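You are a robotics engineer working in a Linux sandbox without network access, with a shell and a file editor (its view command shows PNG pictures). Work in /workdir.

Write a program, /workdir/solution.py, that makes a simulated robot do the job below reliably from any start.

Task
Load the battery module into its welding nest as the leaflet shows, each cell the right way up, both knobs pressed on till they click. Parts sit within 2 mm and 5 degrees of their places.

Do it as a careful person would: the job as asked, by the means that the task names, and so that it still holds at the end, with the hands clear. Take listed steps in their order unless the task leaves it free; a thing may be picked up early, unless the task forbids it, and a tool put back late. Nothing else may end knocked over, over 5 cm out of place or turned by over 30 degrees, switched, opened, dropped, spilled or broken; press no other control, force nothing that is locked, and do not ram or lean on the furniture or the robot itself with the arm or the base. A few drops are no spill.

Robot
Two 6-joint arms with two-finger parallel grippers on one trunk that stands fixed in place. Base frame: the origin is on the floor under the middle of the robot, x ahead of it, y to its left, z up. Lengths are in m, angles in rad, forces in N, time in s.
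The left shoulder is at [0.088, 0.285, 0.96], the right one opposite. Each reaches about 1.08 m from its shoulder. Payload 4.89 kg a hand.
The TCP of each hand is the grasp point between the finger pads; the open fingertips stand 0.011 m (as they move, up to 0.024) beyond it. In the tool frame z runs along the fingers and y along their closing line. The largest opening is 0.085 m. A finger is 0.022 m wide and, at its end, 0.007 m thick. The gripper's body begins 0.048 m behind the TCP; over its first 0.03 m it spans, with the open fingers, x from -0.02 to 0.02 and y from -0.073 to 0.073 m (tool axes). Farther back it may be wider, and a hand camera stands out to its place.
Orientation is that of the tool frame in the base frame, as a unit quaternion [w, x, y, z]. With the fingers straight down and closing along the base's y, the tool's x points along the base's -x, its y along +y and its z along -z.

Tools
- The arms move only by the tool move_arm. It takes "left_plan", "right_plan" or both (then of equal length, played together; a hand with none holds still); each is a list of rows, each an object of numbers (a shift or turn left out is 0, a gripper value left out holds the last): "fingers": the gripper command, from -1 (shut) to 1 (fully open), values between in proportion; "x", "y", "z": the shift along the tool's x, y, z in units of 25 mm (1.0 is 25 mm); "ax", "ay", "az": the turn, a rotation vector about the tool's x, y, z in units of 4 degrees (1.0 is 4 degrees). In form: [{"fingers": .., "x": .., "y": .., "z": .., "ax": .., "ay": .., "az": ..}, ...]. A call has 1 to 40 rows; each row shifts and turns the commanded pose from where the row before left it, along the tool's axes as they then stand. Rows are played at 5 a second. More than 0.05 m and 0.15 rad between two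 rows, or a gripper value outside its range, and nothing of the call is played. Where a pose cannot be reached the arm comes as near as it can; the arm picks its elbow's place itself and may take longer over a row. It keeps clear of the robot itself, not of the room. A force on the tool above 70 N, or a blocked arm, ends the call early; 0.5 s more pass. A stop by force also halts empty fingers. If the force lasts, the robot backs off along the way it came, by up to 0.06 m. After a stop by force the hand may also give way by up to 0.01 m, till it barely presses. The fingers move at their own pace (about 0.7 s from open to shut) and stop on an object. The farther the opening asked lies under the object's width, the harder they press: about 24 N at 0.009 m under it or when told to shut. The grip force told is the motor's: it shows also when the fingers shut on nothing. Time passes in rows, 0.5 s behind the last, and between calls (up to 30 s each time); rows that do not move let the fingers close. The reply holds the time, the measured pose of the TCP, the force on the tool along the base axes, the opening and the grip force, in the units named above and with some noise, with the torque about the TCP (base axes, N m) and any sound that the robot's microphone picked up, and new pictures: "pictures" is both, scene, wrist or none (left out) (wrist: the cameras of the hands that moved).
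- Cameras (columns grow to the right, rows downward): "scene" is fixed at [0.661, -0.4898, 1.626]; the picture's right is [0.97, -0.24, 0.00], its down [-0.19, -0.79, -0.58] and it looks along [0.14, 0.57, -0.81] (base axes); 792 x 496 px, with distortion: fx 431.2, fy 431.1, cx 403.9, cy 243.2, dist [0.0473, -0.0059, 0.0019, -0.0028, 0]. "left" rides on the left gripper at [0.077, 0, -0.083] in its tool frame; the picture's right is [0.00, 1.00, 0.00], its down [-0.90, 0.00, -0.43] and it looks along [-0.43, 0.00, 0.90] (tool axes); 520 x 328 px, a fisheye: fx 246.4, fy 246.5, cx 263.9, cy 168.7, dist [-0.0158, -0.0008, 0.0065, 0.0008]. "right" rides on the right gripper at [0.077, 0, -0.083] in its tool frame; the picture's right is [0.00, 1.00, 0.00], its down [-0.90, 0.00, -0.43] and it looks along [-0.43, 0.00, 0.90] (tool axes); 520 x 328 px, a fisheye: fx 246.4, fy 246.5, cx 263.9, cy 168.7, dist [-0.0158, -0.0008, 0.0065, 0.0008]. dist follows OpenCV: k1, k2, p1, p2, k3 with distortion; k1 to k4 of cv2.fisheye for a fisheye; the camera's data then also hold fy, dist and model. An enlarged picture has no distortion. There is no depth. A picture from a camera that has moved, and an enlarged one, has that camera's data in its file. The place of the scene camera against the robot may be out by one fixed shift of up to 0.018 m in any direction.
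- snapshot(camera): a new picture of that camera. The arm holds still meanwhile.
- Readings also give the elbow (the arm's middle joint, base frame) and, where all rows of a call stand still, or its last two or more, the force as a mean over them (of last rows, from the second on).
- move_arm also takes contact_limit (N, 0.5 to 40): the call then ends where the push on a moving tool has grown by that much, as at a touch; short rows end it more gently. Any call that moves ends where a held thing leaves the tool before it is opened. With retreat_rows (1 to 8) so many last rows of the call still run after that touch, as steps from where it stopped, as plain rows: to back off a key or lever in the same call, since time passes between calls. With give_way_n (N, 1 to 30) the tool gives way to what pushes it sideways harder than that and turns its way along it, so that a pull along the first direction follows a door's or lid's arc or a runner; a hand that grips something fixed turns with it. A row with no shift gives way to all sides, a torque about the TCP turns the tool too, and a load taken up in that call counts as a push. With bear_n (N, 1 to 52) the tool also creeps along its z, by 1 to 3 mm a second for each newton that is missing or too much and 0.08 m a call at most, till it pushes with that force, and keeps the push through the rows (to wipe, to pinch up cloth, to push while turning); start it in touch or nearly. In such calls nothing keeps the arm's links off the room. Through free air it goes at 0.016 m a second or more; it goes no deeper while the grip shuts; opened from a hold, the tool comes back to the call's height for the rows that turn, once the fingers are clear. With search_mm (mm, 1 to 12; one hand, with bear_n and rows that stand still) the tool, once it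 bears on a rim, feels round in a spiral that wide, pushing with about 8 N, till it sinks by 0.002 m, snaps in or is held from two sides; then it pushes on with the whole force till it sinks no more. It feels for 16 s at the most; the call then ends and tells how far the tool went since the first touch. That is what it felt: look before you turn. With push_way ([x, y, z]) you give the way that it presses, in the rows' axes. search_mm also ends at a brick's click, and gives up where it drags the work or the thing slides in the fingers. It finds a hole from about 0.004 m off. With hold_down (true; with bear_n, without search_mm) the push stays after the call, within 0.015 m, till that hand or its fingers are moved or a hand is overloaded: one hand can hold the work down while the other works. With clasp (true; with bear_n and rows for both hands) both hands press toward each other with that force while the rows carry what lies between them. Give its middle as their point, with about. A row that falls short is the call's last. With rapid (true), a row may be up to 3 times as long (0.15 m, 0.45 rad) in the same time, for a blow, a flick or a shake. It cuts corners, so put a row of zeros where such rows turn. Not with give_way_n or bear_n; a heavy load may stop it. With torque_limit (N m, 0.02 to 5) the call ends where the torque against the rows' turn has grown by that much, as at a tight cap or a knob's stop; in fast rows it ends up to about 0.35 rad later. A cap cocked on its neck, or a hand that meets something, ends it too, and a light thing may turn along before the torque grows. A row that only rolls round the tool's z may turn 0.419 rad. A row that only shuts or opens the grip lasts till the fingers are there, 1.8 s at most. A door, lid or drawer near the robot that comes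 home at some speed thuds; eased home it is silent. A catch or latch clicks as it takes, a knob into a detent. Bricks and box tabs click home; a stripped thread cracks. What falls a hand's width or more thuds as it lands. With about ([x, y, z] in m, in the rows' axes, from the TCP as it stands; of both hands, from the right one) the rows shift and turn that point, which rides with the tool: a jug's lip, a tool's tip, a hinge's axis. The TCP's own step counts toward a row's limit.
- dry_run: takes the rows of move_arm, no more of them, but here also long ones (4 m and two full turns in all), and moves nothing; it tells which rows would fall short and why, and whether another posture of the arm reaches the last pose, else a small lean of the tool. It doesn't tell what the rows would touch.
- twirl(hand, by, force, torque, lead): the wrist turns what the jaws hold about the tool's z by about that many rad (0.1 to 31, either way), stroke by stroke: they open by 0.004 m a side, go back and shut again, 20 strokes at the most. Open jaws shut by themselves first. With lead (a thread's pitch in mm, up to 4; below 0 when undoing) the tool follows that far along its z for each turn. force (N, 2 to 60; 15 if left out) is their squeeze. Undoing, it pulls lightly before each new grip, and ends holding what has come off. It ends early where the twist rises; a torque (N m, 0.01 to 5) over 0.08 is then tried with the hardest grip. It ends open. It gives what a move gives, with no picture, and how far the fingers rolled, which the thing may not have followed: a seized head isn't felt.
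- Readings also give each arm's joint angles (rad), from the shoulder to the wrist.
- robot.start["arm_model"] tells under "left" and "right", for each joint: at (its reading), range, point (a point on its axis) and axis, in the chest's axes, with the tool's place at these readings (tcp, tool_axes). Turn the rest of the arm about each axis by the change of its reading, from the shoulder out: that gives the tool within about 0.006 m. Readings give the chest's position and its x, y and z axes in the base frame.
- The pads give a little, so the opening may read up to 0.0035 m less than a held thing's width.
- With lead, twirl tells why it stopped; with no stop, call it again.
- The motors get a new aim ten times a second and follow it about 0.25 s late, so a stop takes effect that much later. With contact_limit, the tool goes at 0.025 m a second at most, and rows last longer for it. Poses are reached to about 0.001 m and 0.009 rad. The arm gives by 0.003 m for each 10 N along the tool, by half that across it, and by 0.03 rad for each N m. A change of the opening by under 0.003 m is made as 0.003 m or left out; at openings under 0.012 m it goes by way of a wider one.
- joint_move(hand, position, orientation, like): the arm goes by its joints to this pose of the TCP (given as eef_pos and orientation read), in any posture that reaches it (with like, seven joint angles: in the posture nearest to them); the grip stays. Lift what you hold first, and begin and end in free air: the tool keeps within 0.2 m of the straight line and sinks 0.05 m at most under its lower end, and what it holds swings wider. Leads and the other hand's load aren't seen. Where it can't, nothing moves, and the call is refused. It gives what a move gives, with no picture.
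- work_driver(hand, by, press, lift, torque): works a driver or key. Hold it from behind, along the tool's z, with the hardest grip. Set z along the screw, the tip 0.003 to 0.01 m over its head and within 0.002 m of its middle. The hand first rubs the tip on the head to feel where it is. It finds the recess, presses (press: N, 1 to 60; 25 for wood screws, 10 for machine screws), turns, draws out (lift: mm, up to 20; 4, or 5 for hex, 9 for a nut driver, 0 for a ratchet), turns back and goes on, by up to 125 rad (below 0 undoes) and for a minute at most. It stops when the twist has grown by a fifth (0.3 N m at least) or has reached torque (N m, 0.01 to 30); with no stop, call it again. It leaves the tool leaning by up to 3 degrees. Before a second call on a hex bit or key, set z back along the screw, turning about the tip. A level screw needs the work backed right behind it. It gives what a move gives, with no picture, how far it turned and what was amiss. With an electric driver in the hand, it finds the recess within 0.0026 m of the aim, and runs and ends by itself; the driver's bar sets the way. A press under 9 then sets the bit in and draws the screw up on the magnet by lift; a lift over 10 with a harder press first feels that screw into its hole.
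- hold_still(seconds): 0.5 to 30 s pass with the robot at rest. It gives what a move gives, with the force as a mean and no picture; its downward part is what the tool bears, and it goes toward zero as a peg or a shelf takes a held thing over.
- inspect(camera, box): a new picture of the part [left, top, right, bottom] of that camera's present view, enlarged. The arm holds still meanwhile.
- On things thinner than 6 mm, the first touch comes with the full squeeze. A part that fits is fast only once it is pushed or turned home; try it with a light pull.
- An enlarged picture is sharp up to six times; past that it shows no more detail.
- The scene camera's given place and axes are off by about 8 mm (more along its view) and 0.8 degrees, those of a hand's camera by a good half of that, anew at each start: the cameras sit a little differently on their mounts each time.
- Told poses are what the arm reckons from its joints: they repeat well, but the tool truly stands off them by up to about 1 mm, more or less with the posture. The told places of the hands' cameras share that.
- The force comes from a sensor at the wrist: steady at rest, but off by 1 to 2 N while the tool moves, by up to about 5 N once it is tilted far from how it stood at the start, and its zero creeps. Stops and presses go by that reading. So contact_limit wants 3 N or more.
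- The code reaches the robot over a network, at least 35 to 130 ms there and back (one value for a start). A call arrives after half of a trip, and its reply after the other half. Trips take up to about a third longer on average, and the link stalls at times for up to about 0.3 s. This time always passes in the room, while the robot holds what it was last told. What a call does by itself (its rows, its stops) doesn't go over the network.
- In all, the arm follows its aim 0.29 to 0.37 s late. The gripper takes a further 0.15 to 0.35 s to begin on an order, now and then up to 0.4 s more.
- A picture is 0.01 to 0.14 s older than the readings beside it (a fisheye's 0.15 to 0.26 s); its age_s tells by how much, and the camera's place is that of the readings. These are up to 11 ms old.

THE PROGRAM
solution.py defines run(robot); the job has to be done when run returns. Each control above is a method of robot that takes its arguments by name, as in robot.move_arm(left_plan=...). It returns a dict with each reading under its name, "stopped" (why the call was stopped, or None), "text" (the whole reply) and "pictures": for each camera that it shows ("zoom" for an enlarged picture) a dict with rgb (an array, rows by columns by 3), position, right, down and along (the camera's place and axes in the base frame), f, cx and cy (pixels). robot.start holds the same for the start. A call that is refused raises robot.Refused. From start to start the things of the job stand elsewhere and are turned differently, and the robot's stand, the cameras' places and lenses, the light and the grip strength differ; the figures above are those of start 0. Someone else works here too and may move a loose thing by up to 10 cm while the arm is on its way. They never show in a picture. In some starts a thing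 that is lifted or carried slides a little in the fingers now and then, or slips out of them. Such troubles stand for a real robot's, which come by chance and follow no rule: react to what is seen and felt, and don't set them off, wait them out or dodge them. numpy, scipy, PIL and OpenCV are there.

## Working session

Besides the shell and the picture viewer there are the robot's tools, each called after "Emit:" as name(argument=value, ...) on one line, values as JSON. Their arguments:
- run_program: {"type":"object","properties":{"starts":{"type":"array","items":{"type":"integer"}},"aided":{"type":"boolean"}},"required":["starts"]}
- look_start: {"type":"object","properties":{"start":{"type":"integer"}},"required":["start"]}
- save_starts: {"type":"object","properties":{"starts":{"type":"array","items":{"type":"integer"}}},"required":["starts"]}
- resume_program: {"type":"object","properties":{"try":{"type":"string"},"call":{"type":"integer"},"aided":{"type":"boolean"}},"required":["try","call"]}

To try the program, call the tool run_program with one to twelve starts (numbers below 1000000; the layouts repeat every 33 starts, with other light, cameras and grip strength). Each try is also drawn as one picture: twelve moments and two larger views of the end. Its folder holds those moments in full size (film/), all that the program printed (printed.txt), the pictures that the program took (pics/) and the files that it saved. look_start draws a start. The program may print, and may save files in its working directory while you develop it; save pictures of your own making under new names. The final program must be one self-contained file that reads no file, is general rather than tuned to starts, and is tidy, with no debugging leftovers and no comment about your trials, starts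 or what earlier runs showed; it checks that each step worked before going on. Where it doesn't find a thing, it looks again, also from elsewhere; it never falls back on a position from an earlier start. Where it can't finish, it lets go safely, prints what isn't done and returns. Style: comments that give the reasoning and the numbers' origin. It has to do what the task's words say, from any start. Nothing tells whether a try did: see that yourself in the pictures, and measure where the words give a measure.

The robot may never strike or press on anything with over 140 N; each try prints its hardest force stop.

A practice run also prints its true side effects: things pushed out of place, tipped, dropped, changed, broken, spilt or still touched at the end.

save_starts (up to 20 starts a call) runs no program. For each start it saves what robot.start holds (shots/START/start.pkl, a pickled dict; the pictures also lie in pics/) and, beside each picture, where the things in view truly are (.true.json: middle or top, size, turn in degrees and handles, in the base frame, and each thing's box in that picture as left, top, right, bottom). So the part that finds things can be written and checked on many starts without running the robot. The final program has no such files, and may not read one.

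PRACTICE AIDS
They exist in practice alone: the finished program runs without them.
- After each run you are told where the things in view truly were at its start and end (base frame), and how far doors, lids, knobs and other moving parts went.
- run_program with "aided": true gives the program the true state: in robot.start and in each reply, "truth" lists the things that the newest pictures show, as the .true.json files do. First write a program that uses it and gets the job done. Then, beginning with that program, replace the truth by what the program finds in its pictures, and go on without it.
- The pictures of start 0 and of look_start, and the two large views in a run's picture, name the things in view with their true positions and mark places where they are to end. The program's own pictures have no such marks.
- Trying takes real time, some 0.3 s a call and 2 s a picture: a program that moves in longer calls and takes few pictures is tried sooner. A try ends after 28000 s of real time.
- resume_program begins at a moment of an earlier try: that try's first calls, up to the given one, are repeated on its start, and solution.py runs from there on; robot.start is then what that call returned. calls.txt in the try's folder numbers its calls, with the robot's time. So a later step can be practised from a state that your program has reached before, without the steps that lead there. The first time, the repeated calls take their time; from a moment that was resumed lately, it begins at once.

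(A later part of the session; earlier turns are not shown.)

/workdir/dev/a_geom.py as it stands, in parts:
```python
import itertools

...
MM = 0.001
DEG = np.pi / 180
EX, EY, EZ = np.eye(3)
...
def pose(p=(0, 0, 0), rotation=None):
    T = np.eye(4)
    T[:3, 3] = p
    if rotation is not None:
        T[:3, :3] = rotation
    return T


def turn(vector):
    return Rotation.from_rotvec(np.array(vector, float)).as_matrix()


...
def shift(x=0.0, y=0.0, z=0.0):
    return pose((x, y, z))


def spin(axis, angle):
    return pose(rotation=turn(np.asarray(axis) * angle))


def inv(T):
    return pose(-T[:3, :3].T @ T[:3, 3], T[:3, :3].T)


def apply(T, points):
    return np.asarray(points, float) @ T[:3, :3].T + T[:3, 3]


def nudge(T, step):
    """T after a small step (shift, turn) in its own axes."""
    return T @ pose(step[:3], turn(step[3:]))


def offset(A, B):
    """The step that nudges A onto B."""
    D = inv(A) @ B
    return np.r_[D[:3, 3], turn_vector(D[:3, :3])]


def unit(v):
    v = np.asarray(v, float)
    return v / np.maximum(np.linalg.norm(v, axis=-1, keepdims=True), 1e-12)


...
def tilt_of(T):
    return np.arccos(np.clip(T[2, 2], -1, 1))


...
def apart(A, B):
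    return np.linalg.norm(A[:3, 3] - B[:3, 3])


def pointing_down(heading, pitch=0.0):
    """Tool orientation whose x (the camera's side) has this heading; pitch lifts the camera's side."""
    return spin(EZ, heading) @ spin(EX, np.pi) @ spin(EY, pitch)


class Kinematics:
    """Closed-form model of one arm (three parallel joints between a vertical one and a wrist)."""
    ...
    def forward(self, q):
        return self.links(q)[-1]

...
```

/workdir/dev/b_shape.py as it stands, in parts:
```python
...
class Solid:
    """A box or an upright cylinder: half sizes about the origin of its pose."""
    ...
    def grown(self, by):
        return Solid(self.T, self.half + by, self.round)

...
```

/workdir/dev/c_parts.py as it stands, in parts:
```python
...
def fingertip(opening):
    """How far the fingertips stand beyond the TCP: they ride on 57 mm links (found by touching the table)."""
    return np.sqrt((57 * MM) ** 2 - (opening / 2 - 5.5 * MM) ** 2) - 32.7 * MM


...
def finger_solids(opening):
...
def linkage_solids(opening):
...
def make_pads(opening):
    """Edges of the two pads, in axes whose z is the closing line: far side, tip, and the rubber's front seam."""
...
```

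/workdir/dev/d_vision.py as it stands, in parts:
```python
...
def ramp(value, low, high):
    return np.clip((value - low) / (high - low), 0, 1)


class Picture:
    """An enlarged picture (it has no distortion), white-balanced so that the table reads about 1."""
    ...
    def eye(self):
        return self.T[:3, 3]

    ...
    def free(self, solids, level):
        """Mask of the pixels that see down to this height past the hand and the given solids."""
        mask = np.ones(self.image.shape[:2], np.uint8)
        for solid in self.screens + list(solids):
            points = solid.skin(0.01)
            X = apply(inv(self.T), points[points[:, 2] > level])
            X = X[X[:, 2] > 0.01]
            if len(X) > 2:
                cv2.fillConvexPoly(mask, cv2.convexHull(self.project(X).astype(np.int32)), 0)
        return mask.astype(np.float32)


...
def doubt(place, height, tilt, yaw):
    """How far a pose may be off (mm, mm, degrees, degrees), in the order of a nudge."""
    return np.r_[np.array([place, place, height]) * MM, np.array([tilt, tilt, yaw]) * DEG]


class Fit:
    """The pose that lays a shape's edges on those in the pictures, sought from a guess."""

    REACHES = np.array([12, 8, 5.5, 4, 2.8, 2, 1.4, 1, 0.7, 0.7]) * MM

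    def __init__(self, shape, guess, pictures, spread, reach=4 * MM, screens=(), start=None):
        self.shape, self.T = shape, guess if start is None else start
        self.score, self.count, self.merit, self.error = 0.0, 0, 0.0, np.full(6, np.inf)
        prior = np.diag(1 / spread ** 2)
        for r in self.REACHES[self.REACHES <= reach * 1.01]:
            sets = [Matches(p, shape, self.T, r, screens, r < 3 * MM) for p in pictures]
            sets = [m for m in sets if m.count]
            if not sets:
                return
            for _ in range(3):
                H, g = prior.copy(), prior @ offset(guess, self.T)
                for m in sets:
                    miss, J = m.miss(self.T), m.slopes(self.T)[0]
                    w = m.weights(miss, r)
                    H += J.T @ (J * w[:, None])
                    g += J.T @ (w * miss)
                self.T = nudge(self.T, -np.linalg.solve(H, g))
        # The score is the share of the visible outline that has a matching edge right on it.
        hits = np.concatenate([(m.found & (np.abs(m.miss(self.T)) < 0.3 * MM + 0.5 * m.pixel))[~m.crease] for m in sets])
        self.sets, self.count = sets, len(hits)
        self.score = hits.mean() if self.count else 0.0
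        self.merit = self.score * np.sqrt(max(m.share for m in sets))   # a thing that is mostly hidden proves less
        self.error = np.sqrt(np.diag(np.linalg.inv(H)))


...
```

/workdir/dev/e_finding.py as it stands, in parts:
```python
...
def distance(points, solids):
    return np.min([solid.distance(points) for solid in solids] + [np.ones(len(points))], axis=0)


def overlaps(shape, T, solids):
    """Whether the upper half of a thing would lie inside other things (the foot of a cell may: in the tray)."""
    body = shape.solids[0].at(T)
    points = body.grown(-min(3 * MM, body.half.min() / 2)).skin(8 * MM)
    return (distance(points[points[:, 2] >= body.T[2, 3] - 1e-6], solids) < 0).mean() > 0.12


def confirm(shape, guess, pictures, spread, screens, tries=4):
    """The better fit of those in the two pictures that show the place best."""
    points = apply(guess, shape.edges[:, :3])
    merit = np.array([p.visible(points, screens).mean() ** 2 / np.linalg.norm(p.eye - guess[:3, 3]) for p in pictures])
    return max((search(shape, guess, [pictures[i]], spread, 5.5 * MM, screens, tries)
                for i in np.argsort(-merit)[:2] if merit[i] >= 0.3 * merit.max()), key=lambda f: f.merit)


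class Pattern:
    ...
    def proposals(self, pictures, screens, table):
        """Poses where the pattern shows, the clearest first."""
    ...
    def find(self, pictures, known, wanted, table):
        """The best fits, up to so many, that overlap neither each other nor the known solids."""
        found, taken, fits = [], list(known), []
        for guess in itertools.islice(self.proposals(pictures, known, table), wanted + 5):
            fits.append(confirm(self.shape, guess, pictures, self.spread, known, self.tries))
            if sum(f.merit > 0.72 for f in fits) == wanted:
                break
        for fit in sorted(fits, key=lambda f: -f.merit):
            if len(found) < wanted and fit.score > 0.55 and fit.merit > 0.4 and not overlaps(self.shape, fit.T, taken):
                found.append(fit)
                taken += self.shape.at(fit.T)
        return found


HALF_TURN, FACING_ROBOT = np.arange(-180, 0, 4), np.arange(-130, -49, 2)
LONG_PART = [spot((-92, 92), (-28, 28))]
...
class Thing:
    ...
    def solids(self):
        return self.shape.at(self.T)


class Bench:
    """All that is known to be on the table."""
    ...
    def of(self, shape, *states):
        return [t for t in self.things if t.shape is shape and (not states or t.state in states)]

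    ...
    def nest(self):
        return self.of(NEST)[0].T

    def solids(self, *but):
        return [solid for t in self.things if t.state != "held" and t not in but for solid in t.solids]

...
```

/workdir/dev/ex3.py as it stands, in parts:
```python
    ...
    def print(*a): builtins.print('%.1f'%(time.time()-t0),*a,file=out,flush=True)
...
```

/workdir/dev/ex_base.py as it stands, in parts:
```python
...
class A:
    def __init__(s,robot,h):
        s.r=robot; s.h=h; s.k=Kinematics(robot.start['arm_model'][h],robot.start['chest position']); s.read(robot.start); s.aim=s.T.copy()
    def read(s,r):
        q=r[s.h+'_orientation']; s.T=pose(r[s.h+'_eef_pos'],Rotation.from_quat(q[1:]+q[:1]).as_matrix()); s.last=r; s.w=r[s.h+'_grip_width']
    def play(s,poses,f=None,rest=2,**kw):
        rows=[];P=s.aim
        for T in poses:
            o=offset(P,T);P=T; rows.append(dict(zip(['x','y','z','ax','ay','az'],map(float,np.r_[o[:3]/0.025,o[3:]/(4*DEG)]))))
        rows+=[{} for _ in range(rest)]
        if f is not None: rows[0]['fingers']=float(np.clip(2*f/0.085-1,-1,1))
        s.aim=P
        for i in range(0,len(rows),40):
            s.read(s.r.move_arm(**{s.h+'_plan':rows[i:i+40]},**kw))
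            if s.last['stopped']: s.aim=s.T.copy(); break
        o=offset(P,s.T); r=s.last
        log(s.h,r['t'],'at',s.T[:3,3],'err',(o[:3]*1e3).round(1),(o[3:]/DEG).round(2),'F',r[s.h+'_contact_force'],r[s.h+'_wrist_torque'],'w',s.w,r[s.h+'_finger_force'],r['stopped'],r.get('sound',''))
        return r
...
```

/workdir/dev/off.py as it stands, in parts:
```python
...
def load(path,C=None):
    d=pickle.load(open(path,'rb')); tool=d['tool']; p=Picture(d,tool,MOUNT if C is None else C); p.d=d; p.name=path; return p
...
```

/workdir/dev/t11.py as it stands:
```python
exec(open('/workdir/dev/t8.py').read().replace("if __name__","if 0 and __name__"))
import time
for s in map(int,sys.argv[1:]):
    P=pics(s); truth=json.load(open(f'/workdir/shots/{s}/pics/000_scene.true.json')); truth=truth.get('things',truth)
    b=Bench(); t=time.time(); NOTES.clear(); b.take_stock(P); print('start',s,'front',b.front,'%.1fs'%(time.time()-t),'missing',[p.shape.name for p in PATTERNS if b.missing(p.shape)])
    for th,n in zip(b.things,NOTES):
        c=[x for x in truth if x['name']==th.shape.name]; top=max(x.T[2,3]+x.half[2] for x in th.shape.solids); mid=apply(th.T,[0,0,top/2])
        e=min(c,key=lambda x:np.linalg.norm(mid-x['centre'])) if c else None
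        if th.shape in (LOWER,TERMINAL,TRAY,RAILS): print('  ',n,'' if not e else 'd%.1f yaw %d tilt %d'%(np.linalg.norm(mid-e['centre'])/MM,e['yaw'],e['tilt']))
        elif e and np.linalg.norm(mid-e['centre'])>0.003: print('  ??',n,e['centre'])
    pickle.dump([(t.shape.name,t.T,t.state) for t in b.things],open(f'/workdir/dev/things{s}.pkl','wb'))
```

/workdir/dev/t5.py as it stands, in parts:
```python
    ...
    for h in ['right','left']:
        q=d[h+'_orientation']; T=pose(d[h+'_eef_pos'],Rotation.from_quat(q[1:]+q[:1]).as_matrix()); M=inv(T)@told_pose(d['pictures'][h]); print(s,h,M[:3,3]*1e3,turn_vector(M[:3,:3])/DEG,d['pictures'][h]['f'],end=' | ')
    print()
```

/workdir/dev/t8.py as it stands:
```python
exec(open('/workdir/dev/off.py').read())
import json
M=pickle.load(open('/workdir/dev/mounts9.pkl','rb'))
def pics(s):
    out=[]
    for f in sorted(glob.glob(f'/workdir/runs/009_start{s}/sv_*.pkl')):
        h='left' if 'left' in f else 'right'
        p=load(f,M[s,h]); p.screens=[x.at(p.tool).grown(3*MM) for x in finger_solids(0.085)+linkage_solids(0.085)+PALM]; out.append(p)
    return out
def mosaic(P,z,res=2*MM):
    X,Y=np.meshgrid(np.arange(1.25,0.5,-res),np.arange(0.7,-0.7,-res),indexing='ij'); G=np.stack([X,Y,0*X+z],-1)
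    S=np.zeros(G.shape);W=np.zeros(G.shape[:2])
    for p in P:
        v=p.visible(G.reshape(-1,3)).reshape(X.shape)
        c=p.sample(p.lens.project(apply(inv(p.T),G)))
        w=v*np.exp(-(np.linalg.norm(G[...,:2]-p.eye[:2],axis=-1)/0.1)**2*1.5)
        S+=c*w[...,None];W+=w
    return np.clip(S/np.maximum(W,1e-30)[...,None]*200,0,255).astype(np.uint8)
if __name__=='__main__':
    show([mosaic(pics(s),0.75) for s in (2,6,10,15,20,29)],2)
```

View /workdir/view/a.png

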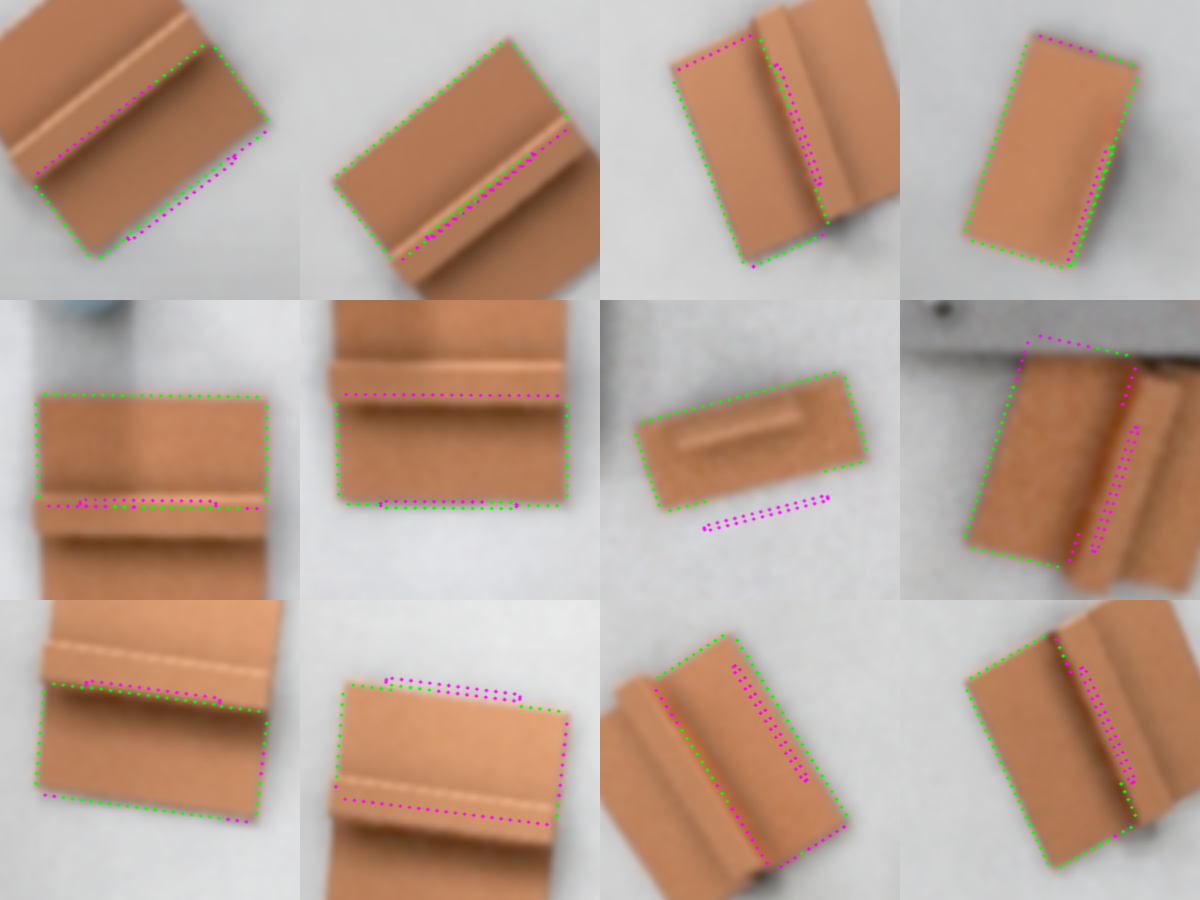

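```bash
cd /workdir; python3 - <<'EOF'
s=open('dev/d_vision.py').read()
s=s.replace("points[points[:, 2] > level]","points[points[:, 2] > level - 2 * MM]")
open('dev/d_vision.py','w').write(s)
s=open('dev/e_finding.py').read()
a=s.index('        found, taken, fits = [], list(known), []'); b=s.index('HALF_TURN, FACING')
s=s[:a]+'''        found, fits = [], []
        for guess in itertools.islice(self.proposals(pictures, known, table), wanted + 5):
            fits.append(confirm(self.shape, guess, pictures, self.spread, known, self.tries))
            found, taken = [], list(known)
            for fit in sorted(fits, key=lambda f: -f.merit):
                if len(found) < wanted and fit.score > 0.55 and fit.merit > 0.4 and not overlaps(self.shape, fit.T, taken):
                    found.append(fit)
                    taken += self.shape.at(fit.T)
            if sum(f.merit > 0.72 for f in found) == wanted:
                break
        return found


'''+s[b:]
open('dev/e_finding.py','w').write(s)
EOF
cat > dev/f_arm.py <<'EOF'


# ----------------------------------------------------------------------------------------------
# One arm: moving, gripping and looking.
# ----------------------------------------------------------------------------------------------

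class Mishap(Exception):
    """A step didn't go as planned; the job takes a new look and tries again."""


class Impasse(Exception):
    """No way is left to go on."""


WIDE_OPEN = 85 * MM
# Where the hand's camera is said to sit. The true place is measured at the start (Arm.calibrate).
CAMERA = pose((0.077, 0, -0.083), np.c_[EY, (-0.903, 0, -0.4297), (-0.4297, 0, 0.903)])


def straight(A, B, step=0.04):
    """Poses from A (left out) to B, at most so far apart and within a row's turn."""
    d = offset(A, B)
    n = int(max(np.linalg.norm(d[:3]) / step, np.linalg.norm(d[3:]) / 0.13)) + 1
    return [nudge(A, d * (i + 1) / n) for i in range(n)]


class Arm:
    def __init__(self, robot, name):
        self.robot, self.name = robot, name
        self.model = Kinematics(robot.start["arm_model"][name], robot.start["chest position"])
        self.side = 1 if name == "left" else -1
        view = robot.start["pictures"][name]
        self.focal, self.centre, self.size = view["f"], np.array([view["cx"], view["cy"]]), view["rgb"].shape[1::-1]
        self.mount, self.white = CAMERA, None
        self.load = self.grip = None   # the thing in the hand, and how it is held
        self.read(robot.start)
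        self.aim = self.T   # the commanded pose, from which the next rows count

    def read(self, reply):
        w, x, y, z = reply[self.name + "_orientation"]
        self.T = pose(reply[self.name + "_eef_pos"], Rotation.from_quat([x, y, z, w]).as_matrix())
        self.force = np.array(reply[self.name + "_contact_force"])
        self.width, self.text = reply[self.name + "_grip_width"], reply["text"]
        self.reply = reply   # DEV

    @property
    def joints(self):
        return self.model.joints(self.aim, slack=0.5)

    def play(self, poses, opening=None, rest=0, **limits):
        """Moves through the poses, one a row. Returns why it stopped early, or None."""
        rows = []
        for T in poses:
            step = offset(self.aim, T) / np.repeat([0.025, 4 * DEG], 3)
            rows.append(dict(zip(("x", "y", "z", "ax", "ay", "az"), step.tolist())))
            self.aim = T
        rows += [{} for _ in range(rest)]
        if opening is not None:
            rows[0]["fingers"] = float(np.clip(2 * opening / WIDE_OPEN - 1, -1, 1))
        for part in np.array_split(np.arange(len(rows)), -(-len(rows) // 40)):
            reply = self.robot.move_arm(**{self.name + "_plan": [rows[i] for i in part]}, **limits)
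            self.read(reply)
            note_move(self, len(part), limits)   # DEV
            if reply["stopped"]:
                self.aim = self.T
                return reply["stopped"]
        return None

    def move(self, poses, opening=None, rest=0):
        """A move that should meet nothing."""
        stopped = self.play(poses, opening, rest)
        if stopped:
            raise Mishap(stopped)

    def feel(self, poses, force):
        """A slow move that ends at a touch. Returns whether it did."""
        return bool(self.play(poses, rest=1, contact_limit=force))

    def fingers(self, opening):
        self.play([], opening, rest=1)

    def look(self, points):
        """An enlarged picture of the part of the view that holds these points."""
        X = apply(inv(self.T @ self.mount), points)
        u = self.centre + self.focal * unit(X[:, :2]) * np.arctan2(np.hypot(X[:, 0], X[:, 1]), X[:, 2])[:, None]
        # Beyond 200 px from the middle the fisheye darkens; a box under 90 px shows no more detail.
        low, high = np.maximum(self.centre - 200, 0), np.minimum(self.centre + 200, self.size)
        a, b = np.clip(u.min(axis=0) - 6, low, high), np.clip(u.max(axis=0) + 6, low, high)
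        half = np.minimum(max((b - a).max() / 2, 45), (high - low) / 2)
        middle = np.clip((a + b) / 2, low + half, high - half)
        reply = self.robot.inspect(camera=self.name, box=[int(v) for v in np.r_[middle - half, middle + half]])
        hand = finger_solids(self.width) + linkage_solids(self.width) + PALM
        screens = [solid.at(self.T).grown(1.2 * MM) for solid in hand]
        picture = Picture(reply["pictures"]["zoom"], self.T, self.mount, screens, self.white)
        note_picture(self, picture, reply)   # DEV
        return picture

    def look_at_fingers(self):
        picture = self.look(apply(self.T, [(x, y, z) for x in (-0.012, 0.012) for y in (-0.052, 0.052) for z in (-0.03, 0.016)]))
        picture.tool, picture.screens = np.eye(4), []
        return picture

    def calibrate(self, pictures):
        """The camera's true place on the hand, from where it sees the open pads. It may be 14 mm out."""
        pads, spread = make_pads(self.width), doubt(8, 8, 1.5, 1.5)
        starts = [CAMERA @ shift(x * MM, y * MM, z * MM) @ inv(CAMERA) @ PADS_AXES
                  for x in (-5, 0, 5) for y in (-3, 3) for z in (-12, -6, 0, 6, 12)]
        fit = max((Fit(pads, PADS_AXES, pictures, spread, start=start) for start in starts), key=lambda f: f.score)
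        note_fit("pads", fit, PADS_AXES)   # DEV
        if fit.score < 0.65:
            raise Mishap(f"the {self.name} camera doesn't show the fingers clearly")
        self.mount = PADS_AXES @ inv(fit.T) @ CAMERA
EOF
cat > dev/g_plan.py <<'EOF'


# ----------------------------------------------------------------------------------------------
# Planning: how to grip a thing, how the arm stands for it, and which way it travels.
# ----------------------------------------------------------------------------------------------

HOVER = TABLE + 0.088   # hand and load travel at least this high: 18 mm over a standing cell
CELL_OVER = shift(z=CELL_LENGTH) @ spin(EX, np.pi)   # turns a cell end for end


class Grip:
    """How the hand sits on a part: G is the tool's pose in the part's axes."""

    def __init__(self, G, width, play, cost=0.0):
        self.G, self.width, self.cost = G, width, cost
        # Orders under 12 mm go by way of a wider opening, which there may be no room for.
        self.opening, self.release = (max(width + extra, 12.5 * MM) for extra in (2 * play, 6.5 * MM))

    def slipped(self, G):
        return Grip(G, self.width, (self.opening - self.width) / 2)


def grip_from_above(x, y, low, heading, pitch, width, play, cost=0.0, axes=np.eye(4)):
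    """The pads meet over (x, y), with the fingertips' lowest corner at the height low (mm, degrees)."""
    G = pointing_down(heading * DEG, pitch * DEG)
    sine, cosine = abs(np.sin(pitch * DEG)), np.cos(pitch * DEG)
    tip = np.r_[(x, y) + 6 * G[:2, 2], low + max(8 * sine, 11 * sine - 3 * cosine)] * MM
    G[:3, 3] = tip - fingertip(width * MM) * G[:3, 2]
    return Grip(axes @ G, width * MM, play * MM, cost + (pitch / 25) ** 2)


PITCHES = (0, 10, -10, 20, -20, 30, 40)   # leaning the hand adds reach, and lifts the camera over a post


def grips_across(lows, headings=(0,)):
    """A long part is held across its 56 mm, as near its middle as posts and neighbours allow."""
    return [grip_from_above(x, 0, low, heading, pitch, 56, play, (x / 35) ** 2 + extra + (play < 6))
            for x in range(-50, 51, 10) for low, extra in lows for heading in headings for pitch in PITCHES
            for play in (6, 3.5)]


def grips_on_end(length, depth, diameter, axes=np.eye(4)):
    return [grip_from_above(0, 0, length - depth, 0, pitch, diameter, play, play < 6, axes)
            for pitch in PITCHES for play in (6, 3.5)]


GRIPS = {
    # On the rails the fingers can reach past the plate's 4 mm; on the table they must stop short.
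    PLATE: grips_across([(-2.5, 0), (0.9, 0.6), (1.8, 2)]),
    LOWER: grips_across([(4, 0), (10, 1)]),
    UPPER: grips_across([(1.5, 0), (4, 1)], (0, 180)),
    MASK: grips_across([(8, 0), (13, 1)]),
    # A cell is held by its last 13 mm: then it is 6 mm into its pocket with the fingers above its neighbours.
    CELL: grips_on_end(70, 13, 21) + grips_on_end(70, 13, 21, CELL_OVER),
    KNOB: grips_on_end(22.5, 18, 22) + grips_on_end(22.5, 12, 22),
    BRIDGE: [grip_from_above(0, y, 4, 90, pitch, 7, 5, abs(y) / 10) for y in (0, -10, 10) for pitch in PITCHES],
    # The tab will stand 12 mm from a post, so the fingers take it near one end.
    TERMINAL: [grip_from_above(10.5, side * y, 4, heading, pitch, 1.2, 5, (y - 10) / 3)
               for y in (11, 13, 15, 17) for side in (-1, 1) for heading in (90, -90) for pitch in PITCHES],
}
# Only for bringing a lower frame nearer that lies out of reach.
BY_A_SLEEVE = [grip_from_above(80, 0, 33, heading, pitch, 19, 7, 3) for heading in range(0, 360, 20) for pitch in PITCHES]


@functools.lru_cache
def hand_points(opening_mm):
    """Points on the hand, each with the distance it should keep; the less exact the model, the larger."""
    opening = opening_mm * MM
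    groups = ((finger_solids(opening), 4, 0.7), (linkage_solids(opening) + PALM, 8, 2), (HOUSINGS, 12, 6))
    skins = [np.vstack([solid.skin(spacing * MM) for solid in solids]) for solids, spacing, _ in groups]
    return np.vstack(skins), np.concatenate([np.full(len(s), g[2] * MM) for s, g in zip(skins, groups)])


def link_points(arm, q):
    """Middles of balls of 65 mm radius that hold the forearm and the wrist."""
    elbow, first, second, third, tool = arm.model.links(q)
    return np.vstack([np.linspace(elbow, first, 6), second, third, third + 0.05 * tool[:3, 2]])


def body_solids(arm, T, q):
    balls = [Solid(pose(p), (0.065,) * 3, True) for p in link_points(arm, q)]
    return balls + [solid.at(T) for solid in finger_solids(arm.width) + linkage_solids(arm.width) + PALM + HOUSINGS]


def room(points, margins, solids, enough=0.015):
    """The least distance, beyond their margins, from the points to the solids."""
    low, high = (points - margins[:, None]).min(axis=0) - enough, (points + margins[:, None]).max(axis=0) + enough
    least = enough
    for solid in solids:
        reach = np.abs(solid.T[:3, :3]) @ solid.half
        if (solid.T[:3, 3] + reach > low).all() and (solid.T[:3, 3] - reach < high).all():
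            least = min(least, (solid.distance(points) - margins).min())
    return least


def hand_room(arm, T, q, opening, solids):
    points, margins = hand_points(round(opening / MM))
    points, links = apply(T, points), link_points(arm, q)
    if (points[:, 2] - margins).min() < TABLE:
        return -1.0
    return min(room(points, margins, solids), room(links, np.full(len(links), 0.065), solids))


def strain(q, near):
    """How awkward a posture is: a stretched elbow, a wrist near its ends, a long way from the posture near."""
    return (2 * ramp(q[2], 0.8, 0.42) + ramp(abs(q[5]), 2.5, 2.95) + ramp(abs(q[4] - np.pi / 2), 0.9, 1.3)
            + 0.12 * np.abs(q - near).sum())


def postures(arm, shape, grip, T, near):
    """The ways in which the arm can have this grip on a part at T: (cost, pose of the part, joints), best first."""
    found = [(T @ turned, arm.model.joints(T @ turned @ grip.G)) for turned in shape.turns]
    return sorted(((strain(q, near), P, q) for P, q in found if q is not None), key=lambda item: item[0])


def upward(T):
    """The part's own axis that is nearest to upright."""
    axis = np.abs(T[2, :3]).argmax()
    return T[:3, axis] * np.sign(T[2, axis])


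class Stance:
    """A hand at a part that rests at T. It comes and goes along up, and lets go gap above the part's rest."""

    def __init__(self, arm, grip, T, cost, gap, up, rise):
        self.arm, self.grip, self.T, self.cost, self.gap, self.up, self.rise = arm, grip, T, cost, gap, up, rise

    def tool(self, height=0.0):
        return pose(self.up * height) @ self.T @ self.grip.G


def stance(arm, shape, grip, T, solids, opening, gaps=(0.0,), clear=HOVER, limit=np.inf):
    """The best stance for a grip, from which the part can rise to the height clear; None if none is below limit."""
    best, near = None, arm.joints
    if (T @ grip.G)[2, 2] > -0.6:
        return None
    up = upward(T) if tilt_of(T) > 2 * DEG else EZ
    rise = (clear - shape.skin(T, 1)[:, 2].min()) / up[2]
    for cost, P, q in postures(arm, shape, grip, T, near):
        if cost >= limit:
            break
        if arm.model.joints(pose(up * rise) @ P @ grip.G) is None:
            continue
        for gap in gaps:
            tool = pose(up * gap) @ P @ grip.G
            free = hand_room(arm, tool, q, opening, solids)
            if free > 0 and hand_room(arm, tool, q, grip.width, solids[:0]) > 0:
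                total = cost + 1.5 * (1 - free / 0.006).clip(0) ** 2 + gap / 0.012
                if total < limit:
                    best, limit = Stance(arm, grip, P, total, gap, up, rise), total
                break
    return best


def sweep(arm, A, B):
    """Poses from A to B with all joints turning evenly, or None if one is out of reach."""
    a, b = arm.model.joints(A, slack=0.5), arm.model.joints(B, slack=0.05)
    if a is None or b is None:
        return None
    for n in itertools.count(1):
        poses = [arm.model.forward(a + (b - a) * i / n) for i in range(n + 1)]
        steps = np.array([offset(P, Q) for P, Q in zip(poses, poses[1:])])
        if np.linalg.norm(steps[:, :3], axis=1).max() < 0.045 and np.linalg.norm(steps[:, 3:], axis=1).max() < 0.14:
            return poses[1:-1] + [B]


def route(arm, goal, solids):
    """Poses that take hand and load to the goal clear of everything: directly, else higher or nearer the robot."""
    points, margins = hand_points(round(arm.width / MM))
    if arm.load:
        skin = arm.load.shape.skin(inv(arm.grip.G))
        points, margins = np.vstack([points, skin]), np.r_[margins, np.zeros(len(skin))]
    lowest = lambda T: apply(T, points)[:, 2].min()

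    def free(T):
        q = arm.model.joints(T, slack=0.15)
        if q is None:
            return -1.0
        links = link_points(arm, q)
        return min(room(apply(T, points), margins, solids), room(links, np.full(len(links), 0.065), solids),
                   lowest(T) - HOVER + 0.02)

    start = arm.aim
    for back, height in itertools.product((0, 0.08, 0.2), (0, 0.89, 0.96, 1.05)):
        A, B = (shift(-back, 0, max(height - lowest(T), 0)) @ T for T in (start, goal))
        across = sweep(arm, A, B)
        if across is None:
            continue
        # The arm lags by 0.3 s and cuts corners, hence 12 mm of room and a pause at each corner.
        out, in_ = ([] if apart(P, Q) < MM else straight(P, Q) for P, Q in ((start, A), (B, goal)))
        between = [nudge(P, offset(P, Q) / 2) for P, Q in zip([A] + across, across)]
        if (all(free(T) > 0.012 for T in across[:-1] + between)
                and all(free(T) > min(0.012, free(end) - 2 * MM) for leg, end in ((out, start), (in_, goal)) for T in leg)):
            return out + out[-1:] + across + across[-1:] * bool(in_) + in_
    return None
EOF
sed -i 's/^import itertools$/import functools\nimport itertools/' dev/a_geom.py
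cat > /tmp/m.py <<'EOF'
exec(open('/workdir/dev/off.py').read())
import json,time
SH={x.name:x for x in (NEST,LEAFLET,TRAY,RAILS,PLATE,LOWER,UPPER,MASK,BRIDGE,TERMINAL,CELL,KNOB)}
class R: pass
r=R(); r.start=pickle.load(open('/workdir/shots/2/start.pkl','rb')); arms=[Arm(r,h) for h in ('left','right')]
print(len(hand_points(60)[0]))
for s in (2,20):
    b=Bench(); b.things=[Thing(SH[n],T,st) for n,T,st in pickle.load(open(f'/workdir/dev/things{s}.pkl','rb'))]
    for sh,seat,gaps in ((PLATE,b.nest,(0,.0035)),(LOWER,b.nest@shift(z=.004),(0,))):
      th=b.of(sh)[0]
      for a in arms:
        t=time.time(); out=[]
        for g in sorted(GRIPS[sh],key=lambda g:g.cost):
            p=stance(a,sh,g,seat,b.solids(th),g.release,gaps,0.88)
            if p: k=stance(a,sh,g,th.T,b.solids(),g.opening); out.append((g.cost+p.cost+(k.cost if k else 99),g.G[0,3]/MM,np.arcsin(g.G[0,2])/DEG,p.cost,p.gap))
        print(s,sh.name,a.name,len(out),np.array(sorted(out)[:3]).tolist().__repr__()[:0],np.array(sorted(out)[:3]),'%.1fs'%(time.time()-t))
EOF
export OPENBLAS_NUM_THREADS=1; python3 dev/t11.py 6 20 | grep -E 'start|termi' & python3 /tmp/m.py; wait
```

```text
2184
2 insulating plate left 38  [[102.21   7.63  10.     2.37   0.  ]
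 [102.49  25.32  20.     2.12   0.  ]
 [102.84  25.32  20.     1.86   0.  ]] 1.6s
2 insulating plate right 48  [[ 2.59  7.63 10.    1.37  0.  ]
 [ 3.33 25.32 20.    1.56  0.  ]
 [ 3.5  17.63 10.    2.04  0.  ]] 2.6s
2 lower cell frame left 46  [[100.71   7.63  10.     1.47   0.  ]
 [101.41  25.32  20.     1.03   0.  ]
 [101.71   7.63  10.     1.47   0.  ]] 0.6s
2 lower cell frame right 62  [[ 99.69   7.63  10.     0.45   0.  ]
 [100.12  17.63  10.     0.64   0.  ]
 [100.69   7.63  10.     0.45   0.  ]] 0.8s
20 insulating plate left 0  [] 0.2s
20 insulating plate right 48  [[ 2.54  7.63 10.    1.3   0.  ]
 [ 3.3  25.32 20.    1.5   0.  ]
 [ 3.45 17.63 10.    1.96  0.  ]] 2.9s
20 lower cell frame left 0  [] 0.1s
20 lower cell frame right 62  [[ 1.3   7.63 10.    0.38  0.  ]
 [ 1.8  17.63 10.    0.56  0.  ]
 [ 2.29 25.32 20.    0.4   0.  ]] 1.2s
start 6 front 0.5860000000000001 12.0s missing []
   found terminal bus bar (1018.6 26.8 740.1) yaw 70.7 tilt 0.0 score 0.91 merit 0.91 sure 0.00 d1.7 yaw 70 tilt 0
start 20 front 0.5860000000000001 13.1s missing []
   found terminal bus bar (926.3 -201.4 740.0) yaw 25.0 tilt 0.0 score 0.96 merit 0.89 sure 0.39 d0.8 yaw 25 tilt 0
```

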